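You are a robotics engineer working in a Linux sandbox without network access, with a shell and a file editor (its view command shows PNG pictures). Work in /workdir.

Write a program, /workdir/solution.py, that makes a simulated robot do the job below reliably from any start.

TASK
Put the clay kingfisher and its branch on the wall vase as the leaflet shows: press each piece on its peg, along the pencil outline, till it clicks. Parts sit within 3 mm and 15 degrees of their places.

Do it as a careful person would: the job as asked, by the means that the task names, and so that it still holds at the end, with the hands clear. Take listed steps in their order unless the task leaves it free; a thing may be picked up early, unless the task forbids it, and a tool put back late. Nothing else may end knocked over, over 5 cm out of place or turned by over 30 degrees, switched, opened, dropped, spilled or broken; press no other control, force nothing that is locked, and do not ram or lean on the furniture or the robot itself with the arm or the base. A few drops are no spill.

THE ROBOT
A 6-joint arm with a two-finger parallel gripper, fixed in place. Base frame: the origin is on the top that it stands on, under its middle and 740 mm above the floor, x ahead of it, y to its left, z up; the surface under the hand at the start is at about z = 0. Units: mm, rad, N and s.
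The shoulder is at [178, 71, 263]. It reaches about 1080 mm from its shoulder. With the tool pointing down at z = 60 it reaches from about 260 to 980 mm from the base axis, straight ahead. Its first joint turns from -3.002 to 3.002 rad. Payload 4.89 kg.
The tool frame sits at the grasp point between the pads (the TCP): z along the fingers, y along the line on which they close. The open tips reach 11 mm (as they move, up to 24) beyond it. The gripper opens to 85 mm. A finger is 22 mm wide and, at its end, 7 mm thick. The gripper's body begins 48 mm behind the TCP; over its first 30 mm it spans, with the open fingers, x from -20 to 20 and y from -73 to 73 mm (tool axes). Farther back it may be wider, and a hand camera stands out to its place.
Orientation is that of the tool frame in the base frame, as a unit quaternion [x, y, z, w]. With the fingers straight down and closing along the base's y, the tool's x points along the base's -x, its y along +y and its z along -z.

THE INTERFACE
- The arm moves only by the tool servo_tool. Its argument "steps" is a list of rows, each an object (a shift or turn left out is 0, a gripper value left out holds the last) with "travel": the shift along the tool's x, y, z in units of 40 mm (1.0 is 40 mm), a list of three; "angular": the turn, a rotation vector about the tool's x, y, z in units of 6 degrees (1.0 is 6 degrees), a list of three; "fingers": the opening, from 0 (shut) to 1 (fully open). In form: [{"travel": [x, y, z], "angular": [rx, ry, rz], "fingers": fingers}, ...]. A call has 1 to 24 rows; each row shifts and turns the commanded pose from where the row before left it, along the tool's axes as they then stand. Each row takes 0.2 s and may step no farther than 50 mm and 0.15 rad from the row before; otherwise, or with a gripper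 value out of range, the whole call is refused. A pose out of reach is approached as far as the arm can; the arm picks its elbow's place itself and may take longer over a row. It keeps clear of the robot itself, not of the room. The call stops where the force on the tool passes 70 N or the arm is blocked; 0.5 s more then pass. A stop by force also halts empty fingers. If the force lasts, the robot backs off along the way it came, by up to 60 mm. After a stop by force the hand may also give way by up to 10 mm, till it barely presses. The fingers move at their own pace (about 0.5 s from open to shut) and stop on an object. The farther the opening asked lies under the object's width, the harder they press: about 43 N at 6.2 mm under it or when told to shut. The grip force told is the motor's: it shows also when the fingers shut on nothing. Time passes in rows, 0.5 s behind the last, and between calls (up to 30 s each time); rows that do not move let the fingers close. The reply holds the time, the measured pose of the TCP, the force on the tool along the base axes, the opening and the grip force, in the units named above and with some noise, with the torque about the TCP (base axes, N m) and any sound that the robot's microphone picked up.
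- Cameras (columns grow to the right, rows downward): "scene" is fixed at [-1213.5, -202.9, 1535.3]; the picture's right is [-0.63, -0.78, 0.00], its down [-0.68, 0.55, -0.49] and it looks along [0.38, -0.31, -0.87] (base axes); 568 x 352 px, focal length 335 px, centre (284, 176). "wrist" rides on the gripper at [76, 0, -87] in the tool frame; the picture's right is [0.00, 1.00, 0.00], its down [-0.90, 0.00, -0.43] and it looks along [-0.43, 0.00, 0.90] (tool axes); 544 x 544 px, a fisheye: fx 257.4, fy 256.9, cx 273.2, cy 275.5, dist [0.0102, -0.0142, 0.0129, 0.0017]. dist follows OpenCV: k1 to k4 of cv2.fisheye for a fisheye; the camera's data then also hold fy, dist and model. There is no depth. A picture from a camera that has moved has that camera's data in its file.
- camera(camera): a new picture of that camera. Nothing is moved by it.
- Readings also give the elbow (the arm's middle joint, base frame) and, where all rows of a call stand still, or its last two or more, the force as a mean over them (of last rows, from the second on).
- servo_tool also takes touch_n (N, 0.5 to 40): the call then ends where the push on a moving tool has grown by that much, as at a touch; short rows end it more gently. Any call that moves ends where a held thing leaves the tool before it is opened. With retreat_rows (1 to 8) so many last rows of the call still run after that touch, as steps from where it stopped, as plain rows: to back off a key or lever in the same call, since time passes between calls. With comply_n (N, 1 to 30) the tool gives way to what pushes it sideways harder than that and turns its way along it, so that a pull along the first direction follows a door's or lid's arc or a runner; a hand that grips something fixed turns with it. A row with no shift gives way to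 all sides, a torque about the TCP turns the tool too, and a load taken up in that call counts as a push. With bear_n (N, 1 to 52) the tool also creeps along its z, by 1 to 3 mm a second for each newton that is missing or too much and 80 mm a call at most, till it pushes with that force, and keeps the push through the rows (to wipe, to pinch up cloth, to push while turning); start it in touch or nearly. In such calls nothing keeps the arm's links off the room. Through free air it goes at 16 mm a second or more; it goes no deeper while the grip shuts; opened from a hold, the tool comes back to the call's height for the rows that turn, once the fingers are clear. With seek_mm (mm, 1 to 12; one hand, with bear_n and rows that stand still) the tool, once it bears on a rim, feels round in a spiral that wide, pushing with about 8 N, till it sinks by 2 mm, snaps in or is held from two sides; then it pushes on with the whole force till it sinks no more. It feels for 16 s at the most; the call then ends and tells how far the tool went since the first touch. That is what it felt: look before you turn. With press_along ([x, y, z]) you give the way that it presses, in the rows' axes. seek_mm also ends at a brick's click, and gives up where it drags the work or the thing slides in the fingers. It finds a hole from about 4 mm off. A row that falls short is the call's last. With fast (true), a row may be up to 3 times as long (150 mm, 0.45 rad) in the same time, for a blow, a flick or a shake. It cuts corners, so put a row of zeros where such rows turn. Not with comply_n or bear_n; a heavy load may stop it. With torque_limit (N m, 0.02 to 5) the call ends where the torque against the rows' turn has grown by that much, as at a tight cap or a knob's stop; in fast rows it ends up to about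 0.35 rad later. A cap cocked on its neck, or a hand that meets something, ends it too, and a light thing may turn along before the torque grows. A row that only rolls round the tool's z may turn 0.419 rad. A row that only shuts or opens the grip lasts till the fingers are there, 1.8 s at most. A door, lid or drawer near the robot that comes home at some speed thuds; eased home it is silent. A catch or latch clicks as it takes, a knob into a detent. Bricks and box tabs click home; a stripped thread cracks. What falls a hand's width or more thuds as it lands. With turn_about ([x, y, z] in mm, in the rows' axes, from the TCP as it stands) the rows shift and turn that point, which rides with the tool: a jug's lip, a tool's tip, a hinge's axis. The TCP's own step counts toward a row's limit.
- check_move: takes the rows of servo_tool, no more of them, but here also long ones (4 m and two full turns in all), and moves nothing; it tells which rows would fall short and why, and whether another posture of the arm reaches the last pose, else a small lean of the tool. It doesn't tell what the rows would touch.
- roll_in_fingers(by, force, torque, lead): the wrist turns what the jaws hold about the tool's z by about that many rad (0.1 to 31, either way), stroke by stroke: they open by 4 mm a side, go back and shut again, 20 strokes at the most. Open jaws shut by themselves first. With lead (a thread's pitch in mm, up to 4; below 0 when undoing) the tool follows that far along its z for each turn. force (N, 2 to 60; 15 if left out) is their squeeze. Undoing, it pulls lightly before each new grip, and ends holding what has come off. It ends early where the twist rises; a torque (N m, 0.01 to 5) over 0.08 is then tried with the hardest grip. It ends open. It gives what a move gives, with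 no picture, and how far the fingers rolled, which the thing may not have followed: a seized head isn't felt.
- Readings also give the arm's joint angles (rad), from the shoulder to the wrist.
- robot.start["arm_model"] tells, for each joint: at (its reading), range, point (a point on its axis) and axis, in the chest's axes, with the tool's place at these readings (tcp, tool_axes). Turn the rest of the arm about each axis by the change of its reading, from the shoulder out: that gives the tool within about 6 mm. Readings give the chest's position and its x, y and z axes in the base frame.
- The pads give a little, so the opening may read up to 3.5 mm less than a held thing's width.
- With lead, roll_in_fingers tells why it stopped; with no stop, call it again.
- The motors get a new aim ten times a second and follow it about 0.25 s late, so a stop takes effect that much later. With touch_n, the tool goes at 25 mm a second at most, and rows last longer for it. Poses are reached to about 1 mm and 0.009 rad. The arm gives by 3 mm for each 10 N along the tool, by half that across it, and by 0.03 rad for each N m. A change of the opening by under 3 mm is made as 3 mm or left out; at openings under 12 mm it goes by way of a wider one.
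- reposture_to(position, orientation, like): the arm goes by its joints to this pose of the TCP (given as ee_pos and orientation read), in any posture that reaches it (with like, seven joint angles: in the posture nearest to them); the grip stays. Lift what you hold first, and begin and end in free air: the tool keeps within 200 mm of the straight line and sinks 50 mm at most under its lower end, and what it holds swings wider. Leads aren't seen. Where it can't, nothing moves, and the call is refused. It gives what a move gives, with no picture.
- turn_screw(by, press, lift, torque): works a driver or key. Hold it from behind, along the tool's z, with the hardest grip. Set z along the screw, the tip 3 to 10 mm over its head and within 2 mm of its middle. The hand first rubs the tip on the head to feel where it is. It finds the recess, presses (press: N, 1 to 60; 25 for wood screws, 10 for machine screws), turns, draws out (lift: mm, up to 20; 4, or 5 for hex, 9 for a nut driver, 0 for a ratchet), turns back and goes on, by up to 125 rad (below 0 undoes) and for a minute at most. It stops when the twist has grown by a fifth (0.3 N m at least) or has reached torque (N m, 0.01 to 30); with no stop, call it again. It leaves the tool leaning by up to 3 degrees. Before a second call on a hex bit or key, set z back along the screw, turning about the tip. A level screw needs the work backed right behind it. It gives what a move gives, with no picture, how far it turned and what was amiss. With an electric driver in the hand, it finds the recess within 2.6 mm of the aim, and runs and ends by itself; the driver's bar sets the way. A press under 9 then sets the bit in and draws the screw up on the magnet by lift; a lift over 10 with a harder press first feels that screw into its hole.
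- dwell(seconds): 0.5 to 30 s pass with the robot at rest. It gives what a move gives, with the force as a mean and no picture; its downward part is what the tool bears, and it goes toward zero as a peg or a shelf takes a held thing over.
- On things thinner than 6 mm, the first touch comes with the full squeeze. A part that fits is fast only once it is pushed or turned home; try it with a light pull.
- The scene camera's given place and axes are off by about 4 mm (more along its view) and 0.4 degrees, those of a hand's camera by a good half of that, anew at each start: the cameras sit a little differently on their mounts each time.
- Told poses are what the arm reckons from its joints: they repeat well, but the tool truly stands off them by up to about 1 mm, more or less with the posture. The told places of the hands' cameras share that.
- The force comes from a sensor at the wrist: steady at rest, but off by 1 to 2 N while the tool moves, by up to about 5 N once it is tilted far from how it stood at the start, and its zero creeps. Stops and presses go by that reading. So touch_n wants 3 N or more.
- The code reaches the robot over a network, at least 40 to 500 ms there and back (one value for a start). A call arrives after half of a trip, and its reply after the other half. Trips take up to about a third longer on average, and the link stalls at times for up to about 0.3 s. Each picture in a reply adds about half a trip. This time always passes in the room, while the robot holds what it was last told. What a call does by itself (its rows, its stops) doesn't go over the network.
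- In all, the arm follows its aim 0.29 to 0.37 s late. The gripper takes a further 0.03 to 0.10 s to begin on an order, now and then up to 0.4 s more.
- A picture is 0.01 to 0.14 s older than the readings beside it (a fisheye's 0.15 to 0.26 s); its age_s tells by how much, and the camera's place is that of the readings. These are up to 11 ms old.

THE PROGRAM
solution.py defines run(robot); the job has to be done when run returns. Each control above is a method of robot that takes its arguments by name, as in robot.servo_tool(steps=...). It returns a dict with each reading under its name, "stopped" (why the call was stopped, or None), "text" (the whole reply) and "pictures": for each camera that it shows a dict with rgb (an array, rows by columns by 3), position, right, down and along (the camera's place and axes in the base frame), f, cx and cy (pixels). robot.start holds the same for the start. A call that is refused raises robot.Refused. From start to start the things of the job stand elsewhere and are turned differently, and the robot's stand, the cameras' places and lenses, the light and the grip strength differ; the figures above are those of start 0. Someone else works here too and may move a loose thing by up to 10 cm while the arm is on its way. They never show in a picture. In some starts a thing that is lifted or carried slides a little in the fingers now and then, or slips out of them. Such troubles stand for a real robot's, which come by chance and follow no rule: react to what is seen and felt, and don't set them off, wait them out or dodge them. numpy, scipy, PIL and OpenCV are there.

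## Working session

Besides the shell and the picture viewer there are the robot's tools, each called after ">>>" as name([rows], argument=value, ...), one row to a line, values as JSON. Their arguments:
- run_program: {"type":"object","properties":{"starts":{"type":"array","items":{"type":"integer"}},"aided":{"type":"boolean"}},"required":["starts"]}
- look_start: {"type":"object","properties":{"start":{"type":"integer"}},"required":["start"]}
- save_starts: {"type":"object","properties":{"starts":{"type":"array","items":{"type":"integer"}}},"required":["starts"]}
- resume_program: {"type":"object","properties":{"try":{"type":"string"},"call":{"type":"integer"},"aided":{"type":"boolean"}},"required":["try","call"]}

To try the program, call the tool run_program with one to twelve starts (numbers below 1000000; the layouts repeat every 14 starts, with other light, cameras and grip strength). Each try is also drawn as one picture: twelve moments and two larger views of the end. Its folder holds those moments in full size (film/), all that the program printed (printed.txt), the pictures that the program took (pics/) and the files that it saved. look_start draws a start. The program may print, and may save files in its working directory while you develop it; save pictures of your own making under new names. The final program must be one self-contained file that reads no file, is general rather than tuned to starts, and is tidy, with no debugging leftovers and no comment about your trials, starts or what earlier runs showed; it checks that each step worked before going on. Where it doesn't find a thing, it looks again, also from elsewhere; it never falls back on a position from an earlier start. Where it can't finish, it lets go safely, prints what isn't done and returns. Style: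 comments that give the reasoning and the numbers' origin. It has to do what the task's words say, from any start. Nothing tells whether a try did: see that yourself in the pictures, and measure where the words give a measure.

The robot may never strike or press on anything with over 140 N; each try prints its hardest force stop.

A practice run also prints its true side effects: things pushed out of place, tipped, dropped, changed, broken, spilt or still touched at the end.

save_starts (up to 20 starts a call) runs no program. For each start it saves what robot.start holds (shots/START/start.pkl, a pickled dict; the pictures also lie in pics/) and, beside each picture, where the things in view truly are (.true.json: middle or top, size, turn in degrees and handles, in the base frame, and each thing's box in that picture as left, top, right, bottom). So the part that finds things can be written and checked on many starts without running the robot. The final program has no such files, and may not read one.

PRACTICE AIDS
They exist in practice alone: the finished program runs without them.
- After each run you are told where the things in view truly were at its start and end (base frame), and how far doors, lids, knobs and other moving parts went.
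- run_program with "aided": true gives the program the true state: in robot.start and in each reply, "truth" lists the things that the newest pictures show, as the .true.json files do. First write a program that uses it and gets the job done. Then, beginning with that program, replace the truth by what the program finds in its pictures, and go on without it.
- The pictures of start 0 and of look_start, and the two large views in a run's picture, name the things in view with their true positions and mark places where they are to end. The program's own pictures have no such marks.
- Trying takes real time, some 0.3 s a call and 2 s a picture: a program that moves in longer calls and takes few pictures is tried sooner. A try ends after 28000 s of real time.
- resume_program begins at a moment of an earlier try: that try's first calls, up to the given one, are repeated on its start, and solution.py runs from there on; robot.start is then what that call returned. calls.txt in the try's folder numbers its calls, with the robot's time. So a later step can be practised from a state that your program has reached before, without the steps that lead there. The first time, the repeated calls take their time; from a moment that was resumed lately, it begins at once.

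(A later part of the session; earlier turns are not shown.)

View /tmp/b.png

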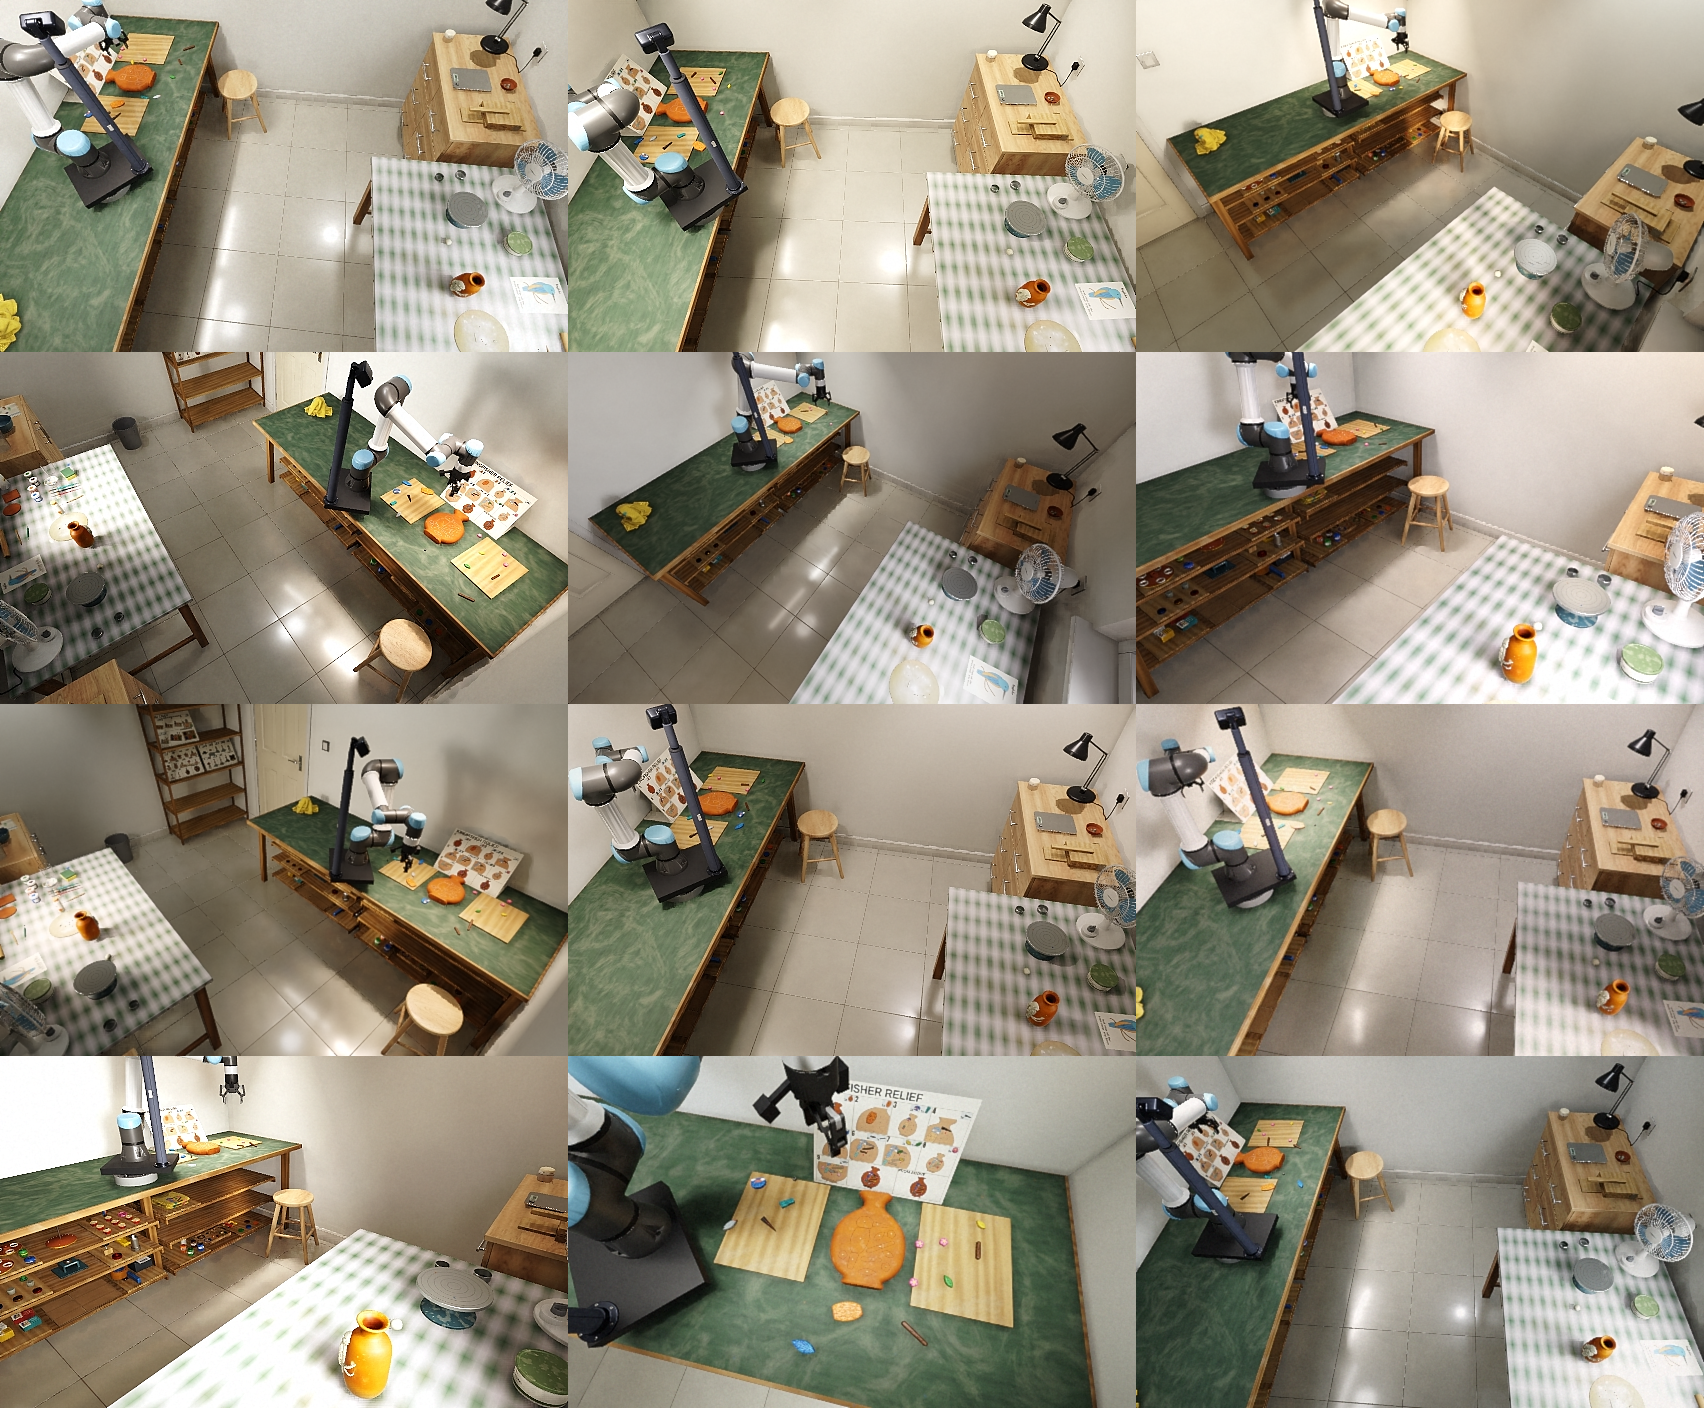

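```bash
cd /workdir; mkdir -p dev
cat > dev/base.py <<'E'
import numpy as np, cv2, pickle, time
from scipy.spatial.transform import Rotation as Rot, Slerp

def down(yaw, pitch=0.0):
    """tool pointing down; yaw = direction of tool x (camera side) in base; pitch>0 turns the camera to look straight down"""
    x=np.array([np.cos(yaw),np.sin(yaw),0]);z=np.array([0,0,-1.]);y=np.cross(z,x)
    return np.c_[x,y,z]@Rot.from_rotvec([0,pitch,0]).as_matrix()
class Arm:
    def __init__(s,robot):
        s.r=robot;s.take(robot.start);s.n=0
    def take(s,rep):
        s.last=rep
        if 'ee_pos' in rep:
            s.p=np.array(rep['ee_pos'],float);s.R=Rot.from_quat(rep['orientation']).as_matrix()
        return rep
    def rows(s,p,R,fingers=None,step=45.,p0=None,R0=None):
        p0=s.p if p0 is None else p0;R0=s.R if R0 is None else R0
        rv=Rot.from_matrix(R0.T@R).as_rotvec();d=np.array(p)-p0
        n=int(max(1,np.ceil(np.linalg.norm(d)/step),np.ceil(np.linalg.norm(rv)/.14)))
        out=[]
        for i in range(n):
            Ri=R0@Rot.from_rotvec(rv*i/n).as_matrix()
            row={'travel':(Ri.T@d/n/40).tolist(),'angular':(np.degrees(rv/n)/6).tolist()}
            if fingers is not None: row['fingers']=fingers/85
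            out.append(row)
        return out
    def go(s,p,R=None,fingers=None,step=45.,**k):
        R=s.R if R is None else R
        rows=s.rows(p,R,fingers,step)
        for i in range(0,len(rows),24):
            rep=s.take(s.r.servo_tool(steps=rows[i:i+24],**k))
            if rep['stopped']: print('STOP',rep['stopped']);break
        return rep
    def pic(s,name):
        rep=s.r.camera(camera='wrist')
        d=dict(rep['pictures']['wrist']);d['ee']=s.p.copy();d['R']=s.R.copy();d['truth']=rep.get('truth');d['gap']=s.last.get('finger_gap')
        pickle.dump(d,open(f'{s.n:03d}_{name}.pkl','wb'));s.n+=1
        return rep
E
cat > dev/e1.py <<'E'
def run(robot):
    A=Arm(robot)
    T=robot.start['truth']
    print(type(T), str(T)[:300])
    th=T['things'] if isinstance(T,dict) else T
    v=[t for t in th if 'vase' in t['name']][0]
    a=np.radians(v['yaw']);c=np.array(v['centre'][:2]+[0.]);Rv=Rot.from_rotvec([0,0,a]).as_matrix()
    W=lambda x,y,z:c+Rv@np.array([x,y,z],float)
    CAM=np.array([76,0,-87.])
    def camgo(p,R,name):
        rep=A.go(p-R@CAM,R); print(name,np.round(A.p-(p-R@CAM),2),np.round(Rot.from_matrix(R.T@A.R).as_rotvec(),4), list(rep.get('pictures',{}).keys()))
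        return rep,A.pic(name)
    R=down(a-np.pi/2,0.445)
    rep,r2=camgo(W(0,-40,420),R,'high')
    print(rep['text']);print(rep.keys());print(r2['text']);print(r2.keys())
    camgo(W(0,0,260),R,'vase260')
    camgo(W(0,-20,200),R,'vase200')
    R0=down(a-np.pi/2,0)
    for x,y in((0,-110),(-40,-70),(40,-70),(0,-30)):
        camgo(W(x,y,165),R0,'vaseclose')
    R=down(a-np.pi/2,-0.55)
    A.go(W(0,0,250),R)
    for x in(-140,0,140):
        camgo(W(x,70,290),R,'leaflet')
    for x in(140,0,-140):
        camgo(W(x,40,190),R,'leaflet')
    A.go(W(0,-50,250),R0)
E
cat dev/base.py dev/e1.py > solution.py
```

```text
(no output)
```

>>> run_program(starts=[3], aided=true)

```text
start 3: the program ran to its end; ended at 31 s after 28 calls; force stops 0; side effects: none; picture: runs/002_start3/film.png
truly, at the start (base frame, mm): terracotta wall vase middle [625.0, -166.0, 26.0], turned -43.0 degrees; clay kingfisher body middle [530.0, 114.0, 20.0], turned 85.0 degrees; clay kingfisher tail middle [311.0, -36.0, 18.0], turned 138.0 degrees; clay kingfisher head middle [331.0, 75.0, 20.0], turned 18.0 degrees; clay kingfisher beak middle [415.0, 25.0, 18.0], turned -75.0 degrees; clay kingfisher wing middle [400.0, 160.0, 18.0], turned -100.0 degrees; clay kingfisher eye middle [494.0, -358.0, 6.0], turned 162.0 degrees; long clay branch middle [686.0, -622.0, 6.0], turned 132.0 degrees; short clay twig middle [852.0, -472.0, 18.0], turned 33.0 degrees; green clay leaf middle [711.0, -432.0, 18.0], turned -82.0 degrees; clay fish middle [342.0, -127.0, 13.0], turned -132.0 degrees; pink clay flower middle [922.0, -379.0, 18.0], turned 138.0 degrees; pink clay flower middle [818.0, -188.0, 6.0], turned -52.0 degrees; pink clay flower middle [929.0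, -309.0, 18.0], turned -112.0 degrees; bird ware board middle [435.0, 25.0, 6.0], turned -45.0 degrees; kingfisher leaflet middle [829.0, 18.0, 133.0], turned -45.0 degrees
truly, at the end (base frame, mm): terracotta wall vase middle [625.0, -166.0, 26.0], turned -43.0 degrees; clay kingfisher body middle [530.0, 114.0, 20.0], turned 85.0 degrees; clay kingfisher tail middle [311.0, -36.0, 18.0], turned 138.0 degrees; clay kingfisher head middle [331.0, 75.0, 20.0], turned 18.0 degrees; clay kingfisher beak middle [415.0, 25.0, 18.0], turned -75.0 degrees; clay kingfisher wing middle [400.0, 160.0, 18.0], turned -100.0 degrees; clay kingfisher eye middle [494.0, -358.0, 6.0], turned 162.0 degrees; long clay branch middle [686.0, -622.0, 6.0], turned 132.0 degrees; short clay twig middle [852.0, -472.0, 18.0], turned 33.0 degrees; green clay leaf middle [711.0, -432.0, 18.0], turned -82.0 degrees; yellow clay leaf middle [804.0, -325.0, 18.0], turned -167.0 degrees; clay fish middle [342.0, -127.0, 13.0], turned -132.0 degrees; pink clay flower middle [922.0, -379.0, 18.0], turned 138.0 degrees; pink clay flower middle [929.0, -309.0, 18.0], turned -112.0 degrees; kingfisher leaflet middle [829.0, 18.0, 133.0], turned -45.0 degrees; bird ware board middle [435.0, 25.0, 6.0], turned -45.0 degrees
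<class 'list'> [{'name': 'terracotta wall vase', 'centre': [625.0, -166.0, 26.0], 'size': [216.0, 289.0, 51.0], 'yaw': -43.0, 'tilt': 0, 'foot_top_z': [0.0, 51.0]}, {'name': 'clay kingfisher body', 'centre': [530.0, 114.0, 20.0], 'size': [51.0, 77.0, 16.0], 'yaw': 85.0, 'tilt': 0, 'foot_top_z': [12.0, 29.0]}, {'na
high [0.34 0.17 0.14] [-0.0006 -0.0005  0.0039] []
time_s: 2.2
ee_pos: [619.3, -172.3, 308.9]
orientation: [-0.387, 0.895, -0.088, -0.202]
wrist_force: [0.3, -1.3, -0.5]
torque: [0.06, 0.05, -0.1]
finger_gap: 85.3
finger_force: 0.0
joint angles: [-0.363, 0.361, 0.0, 1.508, 1.691, 1.979, -1.143]
elbow: [203.1, -47.0, 661.1]
joints allow a turn about the tool's z of: [4.189, -1.92]
chest position: [-0.0, 0.0, 263.0]
chest axes: [[1.0, 0.0, 0.0], [0.0, 1.0, 0.0], [0.0, 0.0, 1.0]]
dict_keys(['stopped', 'text', 'time_s', 'ee_pos', 'orientation', 'wrist_force', 'torque', 'finger_gap', 'finger_force', 'joint angles', 'elbow', "joints allow a turn about the tool's z of", 'chest position', 'chest axes', 'truth', 'pictures'])
taken
dict_keys(['stopped', 'text', 'taken', 'truth', 'pictures'])
vase260 [-0.84  0.12 -0.36] [-0.0013  0.0002 -0.0046] []
vase200 [-0.1   0.05 -0.26] [ 0.001  -0.0027  0.0005] []
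vaseclose [ 0.49 -0.53  0.8 ] [ 0.0002  0.0045 -0.0023] []
vaseclose [-0.34  0.33 -0.4 ] [ 0.0045 -0.0002 -0.0023] []
vaseclose [ 0.05 -0.31 -0.2 ] [-0.0089  0.0005  0.0076] []
vaseclose [-0.27  0.66 -0.2 ] [ 0.0071 -0.0013 -0.0023] []
leaflet [-0.05  0.98  0.25] [-0.0039  0.0007  0.001 ] []
leaflet [ 0.16 -1.04 -0.55] [ 0.0017 -0.0015  0.0013] []
leaflet [-0.23 -0.46  0.15] [-0.0026 -0.0012  0.0025] []
leaflet [-0.27 -0.12 -0.35] [ 0.004   0.002  -0.0012] []
leaflet [0.02 0.6  0.25] [-0.002  -0.0005 -0.0023] []
leaflet [ 0.21 -0.48  0.55] [ 0.0007 -0.004   0.0016] []
```

```bash
cd /workdir; ls runs/002_start3 runs/002_start3/*/ | head -90; cat runs/002_start3/calls.txt | cut -c1-200 | head -5
cat > dev/cam.py <<'E'
import numpy as np, cv2, pickle, glob
def load(f): return pickle.load(open(f,'rb'))
def project(pic,P):
    P=np.asarray(P,float);d=P-pic['position']
    x=d@pic['right'];y=d@pic['down'];z=d@pic['along']
    r=np.hypot(x,y)+1e-12;t=np.arctan2(r,z);k=pic['dist'];t2=t*t
    td=t*(1+t2*(k[0]+t2*(k[1]+t2*(k[2]+t2*k[3]))))
    return np.stack([pic['cx']+pic['f']*td*x/r,pic['cy']+pic['fy']*td*y/r],-1)
def rays(pic,uv):
    uv=np.asarray(uv,float);x=(uv[...,0]-pic['cx'])/pic['f'];y=(uv[...,1]-pic['cy'])/pic['fy']
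    td=np.hypot(x,y)+1e-12;t=td.copy();k=pic['dist']
    for _ in range(8):
        t2=t*t;t=td/(1+t2*(k[0]+t2*(k[1]+t2*(k[2]+t2*k[3]))))
    s=np.sin(t)/td
    return (s*x)[...,None]*pic['right']+(s*y)[...,None]*pic['down']+np.cos(t)[...,None]*pic['along']
def plane(pic,o,ex,ey,w,h,res,interp=cv2.INTER_CUBIC):
    """picture of plane: centre o, right ex, up ey"""
    xs=(np.arange(int(w/res))+.5)*res-w/2;ys=h/2-(np.arange(int(h/res))+.5)*res
    P=np.asarray(o,float)+xs[None,:,None]*np.asarray(ex)+ys[:,None,None]*np.asarray(ey)
    uv=project(pic,P).astype(np.float32)
    return cv2.remap(pic['rgb'],uv[...,0],uv[...,1],interp)
def save(f,rgb): cv2.imwrite(f,np.ascontiguousarray(rgb[...,::-1]))
def tile(ims,n):
    h=max(i.shape[0] for i in ims);w=max(i.shape[1] for i in ims)
    ims=[cv2.copyMakeBorder(np.ascontiguousarray(i),0,h-i.shape[0],0,w-i.shape[1],0) for i in ims]
    ims+=[np.zeros_like(ims[0])]*(-len(ims)%n)
    return np.vstack([np.hstack(ims[i:i+n]) for i in range(0,len(ims),n)])
E
cd dev; python3 -c "
from cam import *
import glob
fs=sorted(glob.glob('../runs/002_start3/**/0*.pkl',recursive=True));print(fs)
P=[load(f) for f in fs]
save('/tmp/a.png',tile([P[i]['rgb'] for i in (0,1,3,7,8,11)],3))
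"
```

```text
runs/002_start3:
000_high.pkl
001_vase260.pkl
002_vase200.pkl
003_vaseclose.pkl
004_vaseclose.pkl
005_vaseclose.pkl
006_vaseclose.pkl
007_leaflet.pkl
008_leaflet.pkl
009_leaflet.pkl
010_leaflet.pkl
011_leaflet.pkl
012_leaflet.pkl
calls.txt
film
film.png
pics
printed.txt
solution.py

runs/002_start3/film/:
00_0s.png
01_6s.png
02_6s.png
03_11s.png
04_11s.png
05_17s.png
06_17s.png
07_24s.png
08_24s.png
09_30s.png
10_30s.png
11_31s.png

runs/002_start3/pics/:
000_scene.json
000_scene.png
000_wrist.json
000_wrist.png
002_wrist.json
002_wrist.png
004_wrist.json
004_wrist.png
007_wrist.json
007_wrist.png
009_wrist.json
009_wrist.png
011_wrist.json
011_wrist.png
014_wrist.json
014_wrist.png
016_wrist.json
016_wrist.png
020_wrist.json
020_wrist.png
022_wrist.json
022_wrist.png
024_wrist.json
024_wrist.png
027_wrist.json
027_wrist.png
029_wrist.json
029_wrist.png
031_wrist.json
031_wrist.png
1 2.2 s servo_tool
2 2.4 s camera
3 4.2 s servo_tool
4 4.5 s camera
5 6.0 s servo_tool
['../runs/002_start3/000_high.pkl', '../runs/002_start3/001_vase260.pkl', '../runs/002_start3/002_vase200.pkl', '../runs/002_start3/003_vaseclose.pkl', '../runs/002_start3/004_vaseclose.pkl', '../runs/002_start3/005_vaseclose.pkl', '../runs/002_start3/006_vaseclose.pkl', '../runs/002_start3/007_leaflet.pkl', '../runs/002_start3/008_leaflet.pkl', '../runs/002_start3/009_leaflet.pkl', '../runs/002_start3/010_leaflet.pkl', '../runs/002_start3/011_leaflet.pkl', '../runs/002_start3/012_leaflet.pkl']
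```

View /tmp/a.png

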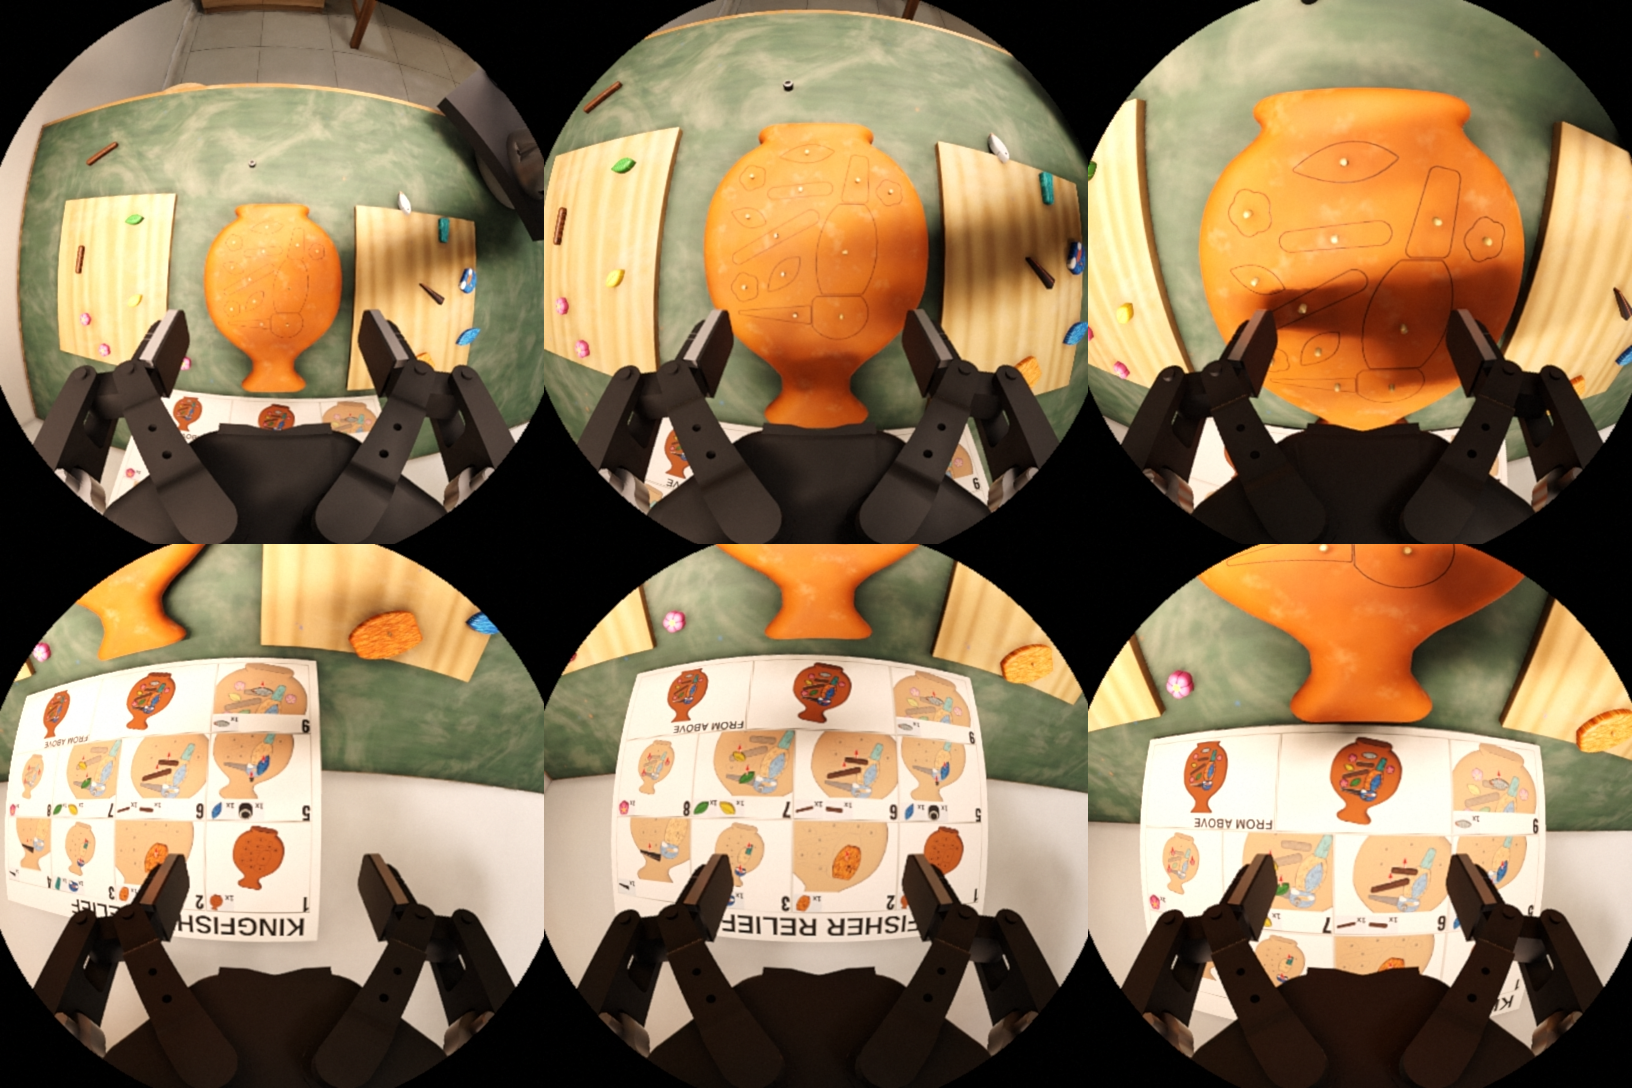

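```bash
cd /workdir/dev; cat >> cam.py <<'E'
def triang(obs):
    A=np.zeros((3,3));b=np.zeros(3);L=[]
    for pic,uv in obs:
        d=rays(pic,np.array(uv,float));M=np.eye(3)-np.outer(d,d);A+=M;b+=M@pic['position'];L.append((M,pic['position']))
    p=np.linalg.solve(A,b);return p,[round(float(np.linalg.norm(M@(p-c))),2) for M,c in L]
def run(n): return [load(f) for f in sorted(glob.glob(f'/workdir/runs/{n:03d}_*/[0-9]*.pkl'))]
E
python3 -c "
from cam import *
P=run(2)
a=np.radians(-45);R=np.array([[np.cos(a),np.sin(a),0],[-np.sin(a),np.cos(a),0],[0,0,1]])
for o in ([(P[7],(316,661-544)),(P[8],(970-544,672-544)),(P[11],(1541-1088,738-544))],[(P[7],(317,940-544)),(P[8],(979-544,924-544))],[(P[7],(28,695-544)),(P[8],(638-544,673-544)),(P[11],(1149-1088,740-544))]):
    p,e=triang(o);print(p,R@(p-[829,18,0]),e)
"
```

```text
[608.24571781  96.48762096  -0.78306062] [-211.59597894 -100.59772089   -0.78306062] [5.14, 2.54, 2.61]
[719.89742272 205.88422452 261.74348184] [-210.00138148   55.70703699  261.74348184] [1.55, 1.55]
[ 908.08830868 -201.06122175    1.46302797] [210.82355478 -98.97579602   1.46302797] [1.73, 0.84, 2.56]
```

```bash
cd /workdir; cat > dev/e2.py <<'E'
def run(robot):
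    A=Arm(robot)
    th=robot.start['truth']
    v=[t for t in th if 'leaflet' in t['name']][0]
    a=np.radians(v['yaw']);c=np.array(v['centre'][:2]+[0.]);Rv=Rot.from_rotvec([0,0,a]).as_matrix()
    W=lambda x,y,z:c+Rv@np.array([x,y,z],float)
    CAM=np.array([76,0,-87.])
    def camgo(p,R,name):
        rep=A.go(p-R@CAM,R); A.take(robot.dwell(seconds=0.5))
        return A.pic(name)
    R0=down(a-np.pi/2,0)
    R=down(a-np.pi/2,-0.8)
    A.go(W(0,-270,250),R)
    n=np.array([0,-.866,.5]);u=np.array([0,.5,.866])
    for s,xs in((60,(-150,0,140)),(135,(150,50,-50,-150)),(220,(-50,50,150))):
        for x in xs:
            camgo(W(*(np.array([x,-100,0])+u*s+n*140)),R,'leaflet')
    A.go(W(0,-300,250),R0)
    th=A.pic('over')['truth']
    for t in th:
        if 'clay' not in t['name']: continue
        p=np.array(t['centre']);p[2]=t['foot_top_z'][1]
        A.go([A.p[0],A.p[1],120]);
        q=p+R0[:,0]*30+[0,0,115]
        tcp=q-R0@CAM
        if (Rv.T@(tcp-c))[1]>-130: q=q+R0[:,0]*((Rv.T@(tcp-c))[1]+130);tcp=q-R0@CAM
        A.go([tcp[0],tcp[1],120],R0)
        camgo(q,R0,t['name'].replace(' ','_'))
    A.go([A.p[0],A.p[1],120])
    A.go(W(0,-300,250),R0)
E
cat dev/base.py dev/e2.py > solution.py
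```

```text
(no output)
```

>>> run_program(starts=[3], aided=true)

```text
start 3: the program ran to its end; ended at 140 s after 105 calls; force stops 0; side effects: none; picture: runs/003_start3/film.png
truly, at the start (base frame, mm): terracotta wall vase middle [625.0, -166.0, 26.0], turned -43.0 degrees; clay kingfisher body middle [530.0, 114.0, 20.0], turned 85.0 degrees; clay kingfisher tail middle [311.0, -36.0, 18.0], turned 138.0 degrees; clay kingfisher head middle [331.0, 75.0, 20.0], turned 18.0 degrees; clay kingfisher beak middle [415.0, 25.0, 18.0], turned -75.0 degrees; clay kingfisher wing middle [400.0, 160.0, 18.0], turned -100.0 degrees; clay kingfisher eye middle [494.0, -358.0, 6.0], turned 162.0 degrees; long clay branch middle [686.0, -622.0, 6.0], turned 132.0 degrees; short clay twig middle [852.0, -472.0, 18.0], turned 33.0 degrees; green clay leaf middle [711.0, -432.0, 18.0], turned -82.0 degrees; clay fish middle [342.0, -127.0, 13.0], turned -132.0 degrees; pink clay flower middle [922.0, -379.0, 18.0], turned 138.0 degrees; pink clay flower middle [818.0, -188.0, 6.0], turned -52.0 degrees; pink clay flower middle [929.0, -309.0, 18.0], turned -112.0 degrees; bird ware board middle [435.0, 25.0, 6.0], turned -45.0 degrees; kingfisher leaflet middle [829.0, 18.0, 133.0], turned -45.0 degrees
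truly, at the end (base frame, mm): terracotta wall vase middle [625.0, -166.0, 26.0], turned -43.0 degrees; clay kingfisher body middle [530.0, 114.0, 20.0], turned 85.0 degrees; clay kingfisher tail middle [311.0, -36.0, 18.0], turned 138.0 degrees; clay kingfisher head middle [331.0, 75.0, 20.0], turned 18.0 degrees; clay kingfisher beak middle [415.0, 25.0, 18.0], turned -75.0 degrees; clay kingfisher wing middle [400.0, 160.0, 18.0], turned -100.0 degrees; clay kingfisher eye middle [494.0, -358.0, 6.0], turned 162.0 degrees; long clay branch middle [686.0, -622.0, 6.0], turned 132.0 degrees; short clay twig middle [852.0, -472.0, 18.0], turned 33.0 degrees; green clay leaf middle [711.0, -432.0, 18.0], turned -82.0 degrees; yellow clay leaf middle [804.0, -325.0, 18.0], turned -167.0 degrees; clay fish middle [342.0, -127.0, 13.0], turned -132.0 degrees; pink clay flower middle [922.0, -379.0, 18.0], turned 138.0 degrees; pink clay flower middle [818.0, -188.0, 6.0], turned -52.0 degrees; pink clay flower middle [929.0, -309.0, 18.0], turned -112.0 degrees; kingfisher leaflet middle [829.0, 18.0, 133.0], turned -45.0 degrees
```

```bash
cd /workdir/dev; python3 -c "
from cam import *
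P=run(3)
a=np.radians(-45);R=np.array([[np.cos(a),np.sin(a),0],[-np.sin(a),np.cos(a),0],[0,0,1]]).T
u=np.array([0,.5,.866]);ims=[];i=0
for s,xs in((50,(-150,0,140)),(135,(150,50,-50,-150)),(220,(-50,50,150))):
  for x in xs:
    ims.append(plane(P[i],R@(np.array([x,-100,0])+u*s)+[829,18,0],R[:,0],R@u,115,100,.25));i+=1
save('/tmp/a.png',tile([ims[k] for k in (7,8,9,6,5,4,3,0,1,2)],4))
import os
fs=sorted(glob.glob('../runs/003*/0*.pkl'));ims=[]
used=set()
for f,p in list(zip(fs,P))[11:]:
  n=os.path.basename(f)[4:-4].replace('_',' ')
  t=min([t for t in p['truth'] if t['name']==n],key=lambda t:np.linalg.norm(np.array(t['centre'])-p['position']+p['R'][:,0]*30))
  print(n,t['size'],t['tilt'])
  a=np.radians(t['yaw']);o=np.array(t['centre']);o[2]=t['foot_top_z'][1]
  ims.append(plane(p,o,[np.cos(a),np.sin(a),0],[-np.sin(a),np.cos(a),0],90,90,.25))
save('/tmp/b.png',tile(ims,5))
"
```

```text
clay kingfisher body [51.0, 77.0, 16.0] 0
clay kingfisher tail [25.0, 46.0, 12.0] 0
clay kingfisher head [47.0, 37.0, 16.0] 0
clay kingfisher beak [62.0, 16.0, 12.0] 0
clay kingfisher wing [28.0, 65.0, 12.0] 0
clay kingfisher eye [12.0, 12.0, 12.0] 0
long clay branch [74.0, 46.0, 12.0] 0
short clay twig [56.0, 16.0, 12.0] 0
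green clay leaf [27.0, 29.0, 12.0] 0
yellow clay leaf [31.0, 18.0, 12.0] 0
clay fish [48.0, 19.0, 12.0] 20
pink clay flower [24.0, 24.0, 12.0] 0
pink clay flower [24.0, 24.0, 12.0] 0
pink clay flower [24.0, 24.0, 12.0] 0
```

View /tmp/a.png

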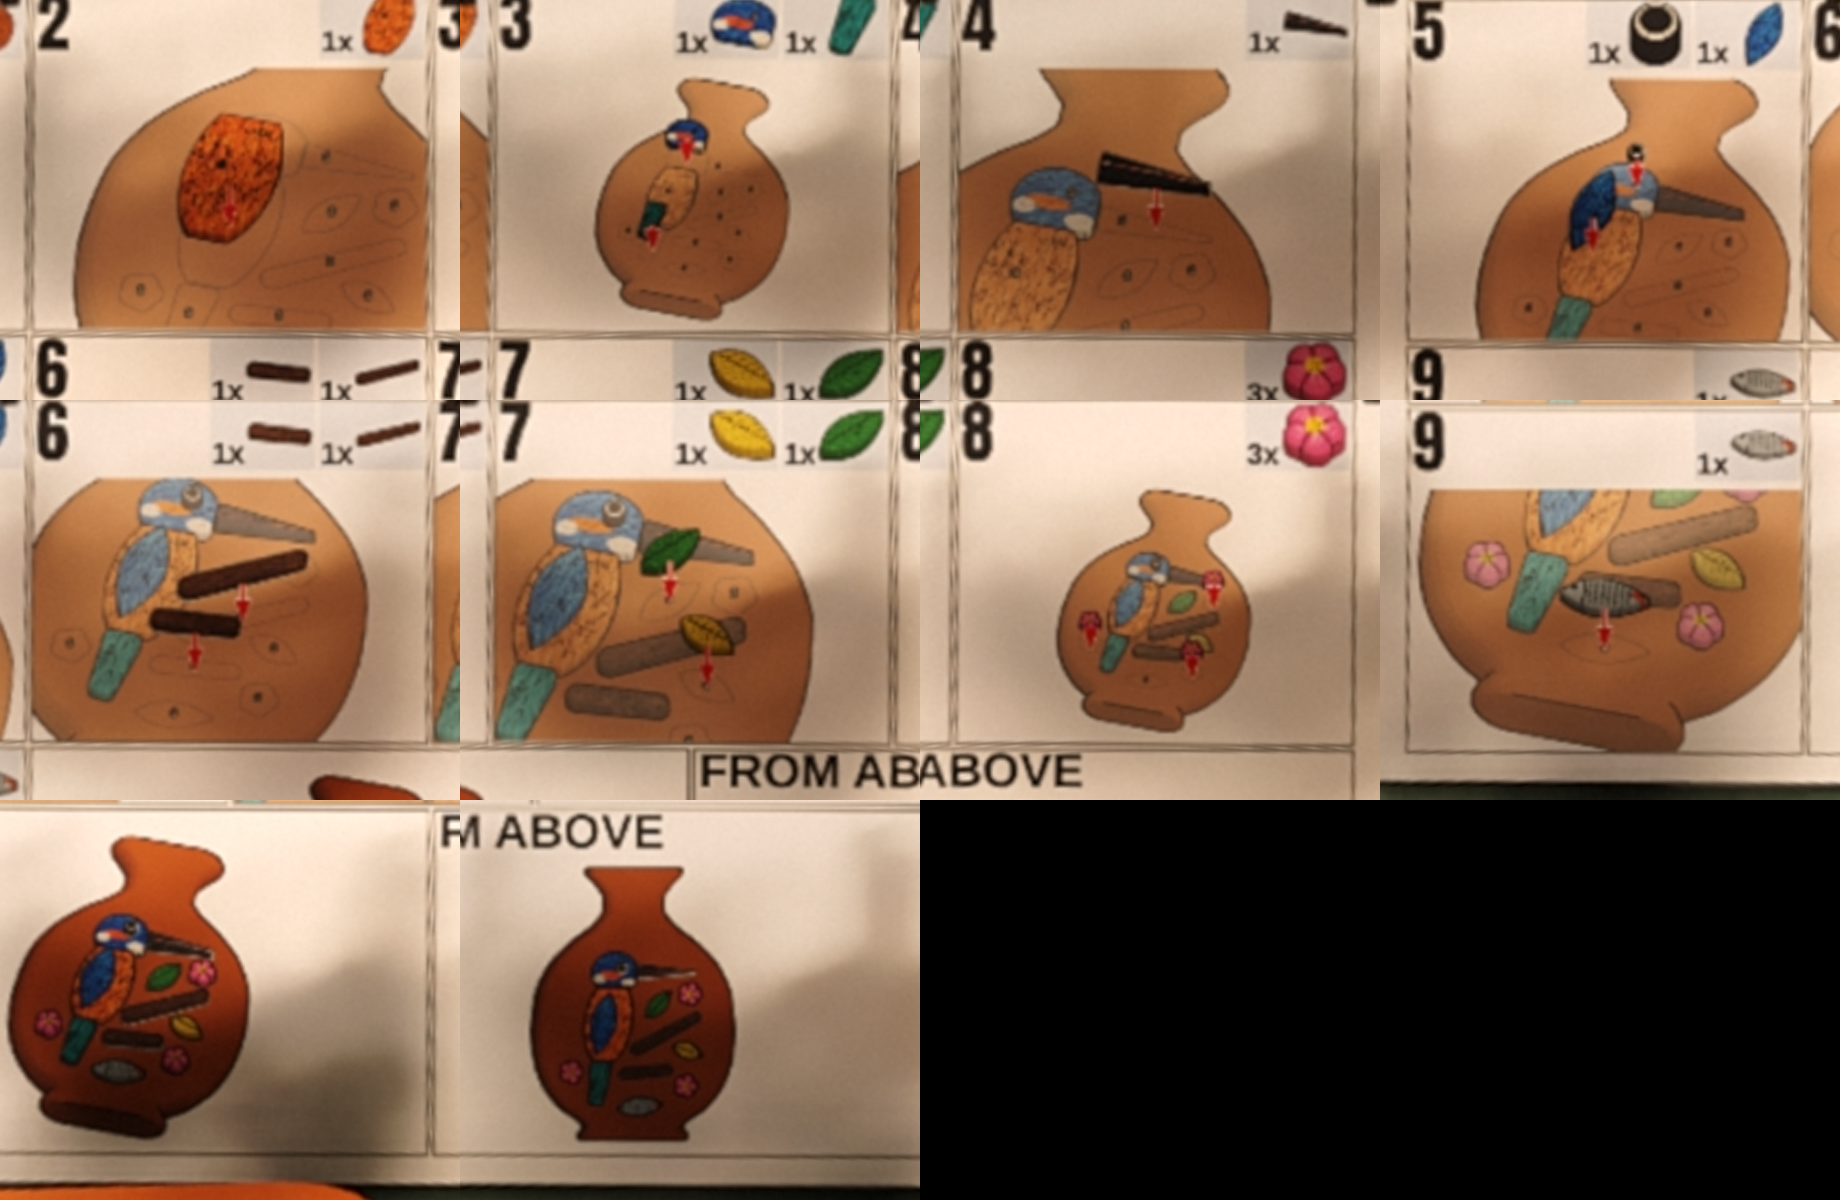

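View /tmp/b.png

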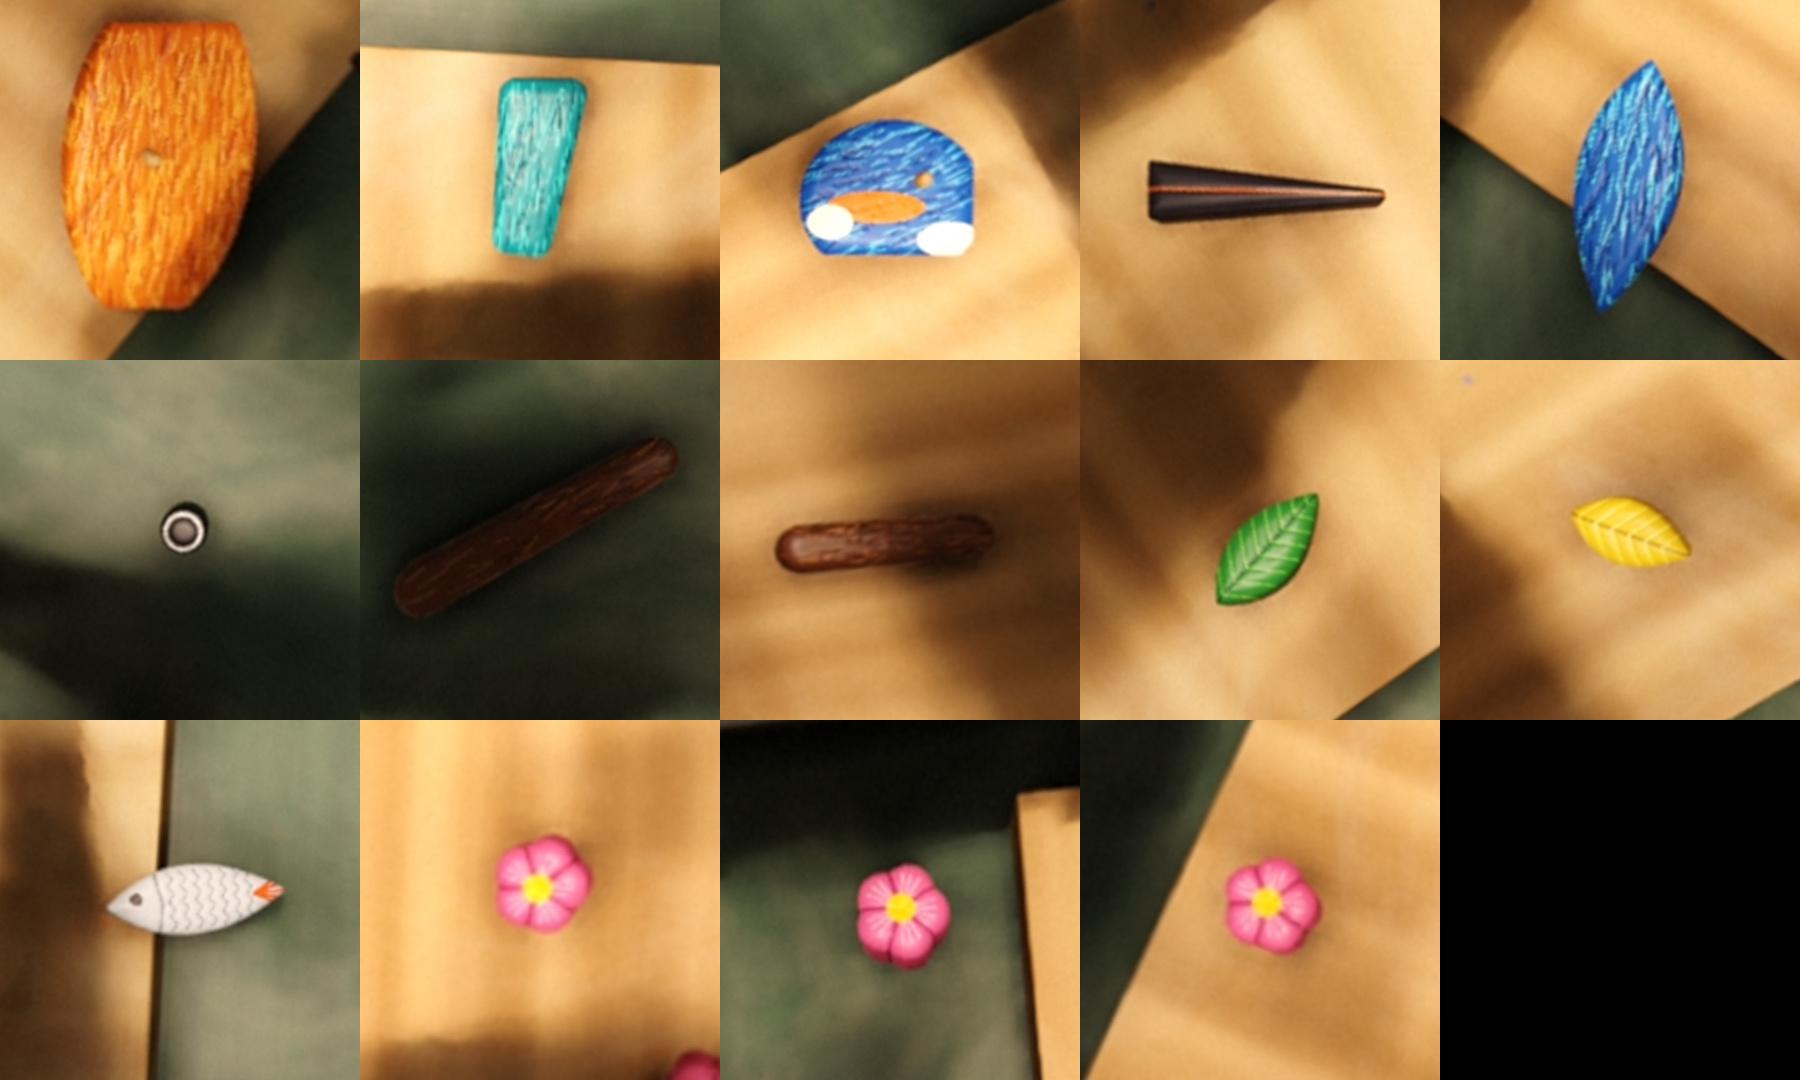

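```bash
cd /workdir
cat > dev/e3.py <<'E'
def run(robot):
    A=Arm(robot)
    th=robot.start['truth']
    v=[t for t in th if 'vase' in t['name']][0]
    a=np.radians(v['yaw']);c=np.array(v['centre'][:2]+[0.]);Rv=Rot.from_rotvec([0,0,a]).as_matrix()
    W=lambda x,y,z:c+Rv@np.array([x,y,z],float)
    CAM=np.array([76,0,-87.])
    def camgo(p,R,name):
        rep=A.go(p-R@CAM,R); A.take(robot.dwell(seconds=0.5))
        return A.pic(name)
    R0=down(a-np.pi/2,0)
    A.go(W(0,-60,300),R0)
    for yaw,pitch,dist in ((40,0,150),(0,.44,150),(-45,0,135),(-90,.44,145),(-90,-.3,160),(-90,.9,160),(-135,0,135),(-180,.44,150),(-220,0,150)):
        R=down(a+np.radians(yaw),pitch);ax=R@[-.43,0,.903]
        camgo(W(0,-25,47)-ax*dist,R,'vase')
    A.go(W(0,-60,200),down(a-np.pi*.8,0))
    A.go(W(0,-60,300),R0)
    th=A.pic('over')['truth']
    for t in th:
        if 'clay' not in t['name'] or t['tilt']<90: continue
        p=np.array(t['centre'])
        for yaw in(-20,-90,-160):
            R=down(a+np.radians(yaw),0.1);ax=R@[-.43,0,.903]
            camgo(p-ax*175,R,t['name'].replace(' ','_'))
    A.go(A.p+[0,0,80],R0)
    A.go(W(0,-300,150),R0)
    for g in (85,70,55,40,30,20,12,0):
        A.go(W(0,-300,32),R0,fingers=g)
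        A.take(robot.dwell(seconds=0.5));f0=A.last['wrist_force']
        rep=A.go(W(0,-300,5),R0,step=1.5,touch_n=4)
        A.take(robot.dwell(seconds=0.5))
        print(g,A.last['finger_gap'],A.p[2],f0,A.last['wrist_force'])
    print(rep['text'])
    A.go(W(0,-300,60),R0)
    for i in range(6):
        A.take(robot.servo_tool(steps=[{}]));print(A.p,A.last['orientation'])
    for i in range(6):
        A.take(robot.servo_tool(steps=[{'travel':[0,0,.01]}]));print(A.p,A.last['orientation'])
    A.pic('shut')
    A.go(W(0,-300,150),down(a,0),fingers=30)
    robot.camera(camera='scene')
E
cat dev/base.py dev/e3.py > solution.py
```

```text
(no output)
```

>>> run_program(starts=[4], aided=true)

```text
start 4: the program ran to its end; ended at 131 s after 90 calls; force stops 0; side effects: none; picture: runs/004_start4/film.png
truly, at the start (base frame, mm): terracotta wall vase middle [483.0, -310.0, 26.0], turned -48.0 degrees; clay kingfisher body middle [227.0, -309.0, 15.0], turned 34.0 degrees; clay kingfisher tail middle [183.0, -160.0, 18.0], turned 98.0 degrees; clay kingfisher head middle [344.0, 21.0, 20.0], turned -97.0 degrees; clay kingfisher beak middle [274.0, -116.0, 18.0], turned -75.0 degrees; clay kingfisher wing middle [182.0, -69.0, 18.0], turned -55.0 degrees; clay kingfisher eye middle [303.0, -273.0, 18.0], turned -173.0 degrees; long clay branch middle [710.0, -489.0, 18.0], turned -122.0 degrees; short clay twig middle [639.0, -706.0, 13.0], turned 176.0 degrees; green clay leaf middle [495.0, -495.0, 6.0], turned -85.0 degrees; yellow clay leaf middle [766.0, -445.0, 18.0], turned 165.0 degrees; clay fish middle [450.0, -131.0, 18.0], turned -137.0 degrees; pink clay flower middle [725.0, -558.0, 18.0], turned -58.0 degrees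; pink clay flower middle [436.0, -723.0, 6.0], turned 5.0 degrees
truly, at the end (base frame, mm): terracotta wall vase middle [483.0, -310.0, 26.0], turned -48.0 degrees; clay kingfisher body middle [227.0, -309.0, 15.0], turned 34.0 degrees; long clay branch middle [710.0, -489.0, 18.0], turned -122.0 degrees; green clay leaf middle [495.0, -495.0, 6.0], turned -85.0 degrees; clay fish middle [450.0, -131.0, 18.0], turned -137.0 degrees; pink clay flower middle [436.0, -723.0, 6.0], turned 5.0 degrees; bird ware board middle [293.0, -117.0, 6.0], turned -45.0 degrees; foliage ware board middle [696.0, -520.0, 6.0], turned -45.0 degrees
 much as was asked; the commanded pose now lies on the row's line, as far along as the tool got
70 70.5 16.3 [-0.2, -0.1, -0.5] [-0.1, 0.0, 0.8]
STOP stopped in row 11: the force on the tool changed by as much as was asked; the commanded pose now lies on the row's line, as far along as the tool got
55 55.2 20.0 [0.5, 0.0, -0.9] [-0.1, 0.4, 0.5]
STOP stopped in row 9: the force on the tool changed by as much as was asked; the commanded pose now lies on the row's line, as far along as the tool got
40 39.9 22.4 [-0.3, 0.4, -0.6] [0.0, 0.0, 0.6]
STOP stopped in row 9: the force on the tool changed by as much as was asked; the commanded pose now lies on the row's line, as far along as the tool got
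30 30.0 23.5 [-0.3, 0.8, -0.2] [0.3, 0.2, 0.0]
STOP stopped in row 8: the force on the tool changed by as much as was asked; the commanded pose now lies on the row's line, as far along as the tool got
20 20.1 24.3 [0.0, 0.3, -0.5] [0.3, 0.4, -0.1]
STOP stopped in row 8: the force on the tool changed by as much as was asked; the commanded pose now lies on the row's line, as far along as the tool got
12 12.0 24.3 [0.2, 0.0, -0.2] [0.1, 0.4, -0.2]
STOP stopped in row 8: the force on the tool changed by as much as was asked; the commanded pose now lies on the row's line, as far along as the tool got
0 0.0 24.0 [0.0, -0.5, -0.9] [0.2, 0.4, 0.6]
time_s: 112.7
ee_pos: [259.7, -510.7, 23.9]
orientation: [-0.36, 0.933, 0.0, 0.0]
wrist_force: [0.0, 0.3, 0.9]
torque: [-0.06, -0.02, 0.01]
finger_gap: 0.0
finger_force: 33.4
joint angles: [-1.445, 0.613, 0.0, 2.032, 2.644, 1.571, -2.182]
elbow: [98.0, -242.0, 611.0]
joints allow a turn about the tool's z of: [5.236, -0.873]
chest position: [0.2, 0.1, 263.1]
chest axes: [[1.0, 0.0, 0.0], [0.0, 1.0, 0.0], [0.0, 0.0, 1.0]]
stopped in row 8: the force on the tool changed by as much as was asked; the commanded pose now lies on the row's line, as far along as the tool got
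[ 260.5 -509.8   60. ] [-0.36, 0.933, 0.0, 0.0]
[ 260.5 -509.8   60. ] [-0.36, 0.933, 0.0, 0.0]
[ 260.5 -509.8   60. ] [-0.36, 0.933, 0.0, 0.0]
[ 260.5 -509.8   60. ] [-0.36, 0.933, 0.0, 0.0]
[ 260.5 -509.8   60. ] [-0.36, 0.933, 0.0, 0.0]
[ 260.5 -509.8   60. ] [-0.36, 0.933, 0.0, 0.0]
[ 260.4 -511.    59.7] [-0.36, 0.933, 0.0, 0.0]
[ 260.2 -510.9   58.8] [-0.36, 0.933, 0.0, 0.0]
[ 260.2 -510.8   58.8] [-0.36, 0.933, 0.0, 0.0]
[ 260.2 -510.8   58.8] [-0.36, 0.933, 0.0, 0.0]
[ 260.3 -511.1   57.8] [-0.36, 0.933, 0.0, 0.0]
[ 260.3 -511.1   57.8] [-0.36, 0.933, 0.0, 0.0]
```

>>> save_starts(starts=[14,18,28,1404])

```text
shots/14: start.pkl, pics/000_scene.true.json, pics/000_wrist.true.json
shots/18: start.pkl, pics/000_scene.true.json, pics/000_wrist.true.json
shots/28: start.pkl, pics/000_scene.true.json, pics/000_wrist.true.json
shots/1404: start.pkl, pics/000_scene.true.json, pics/000_wrist.true.json
```

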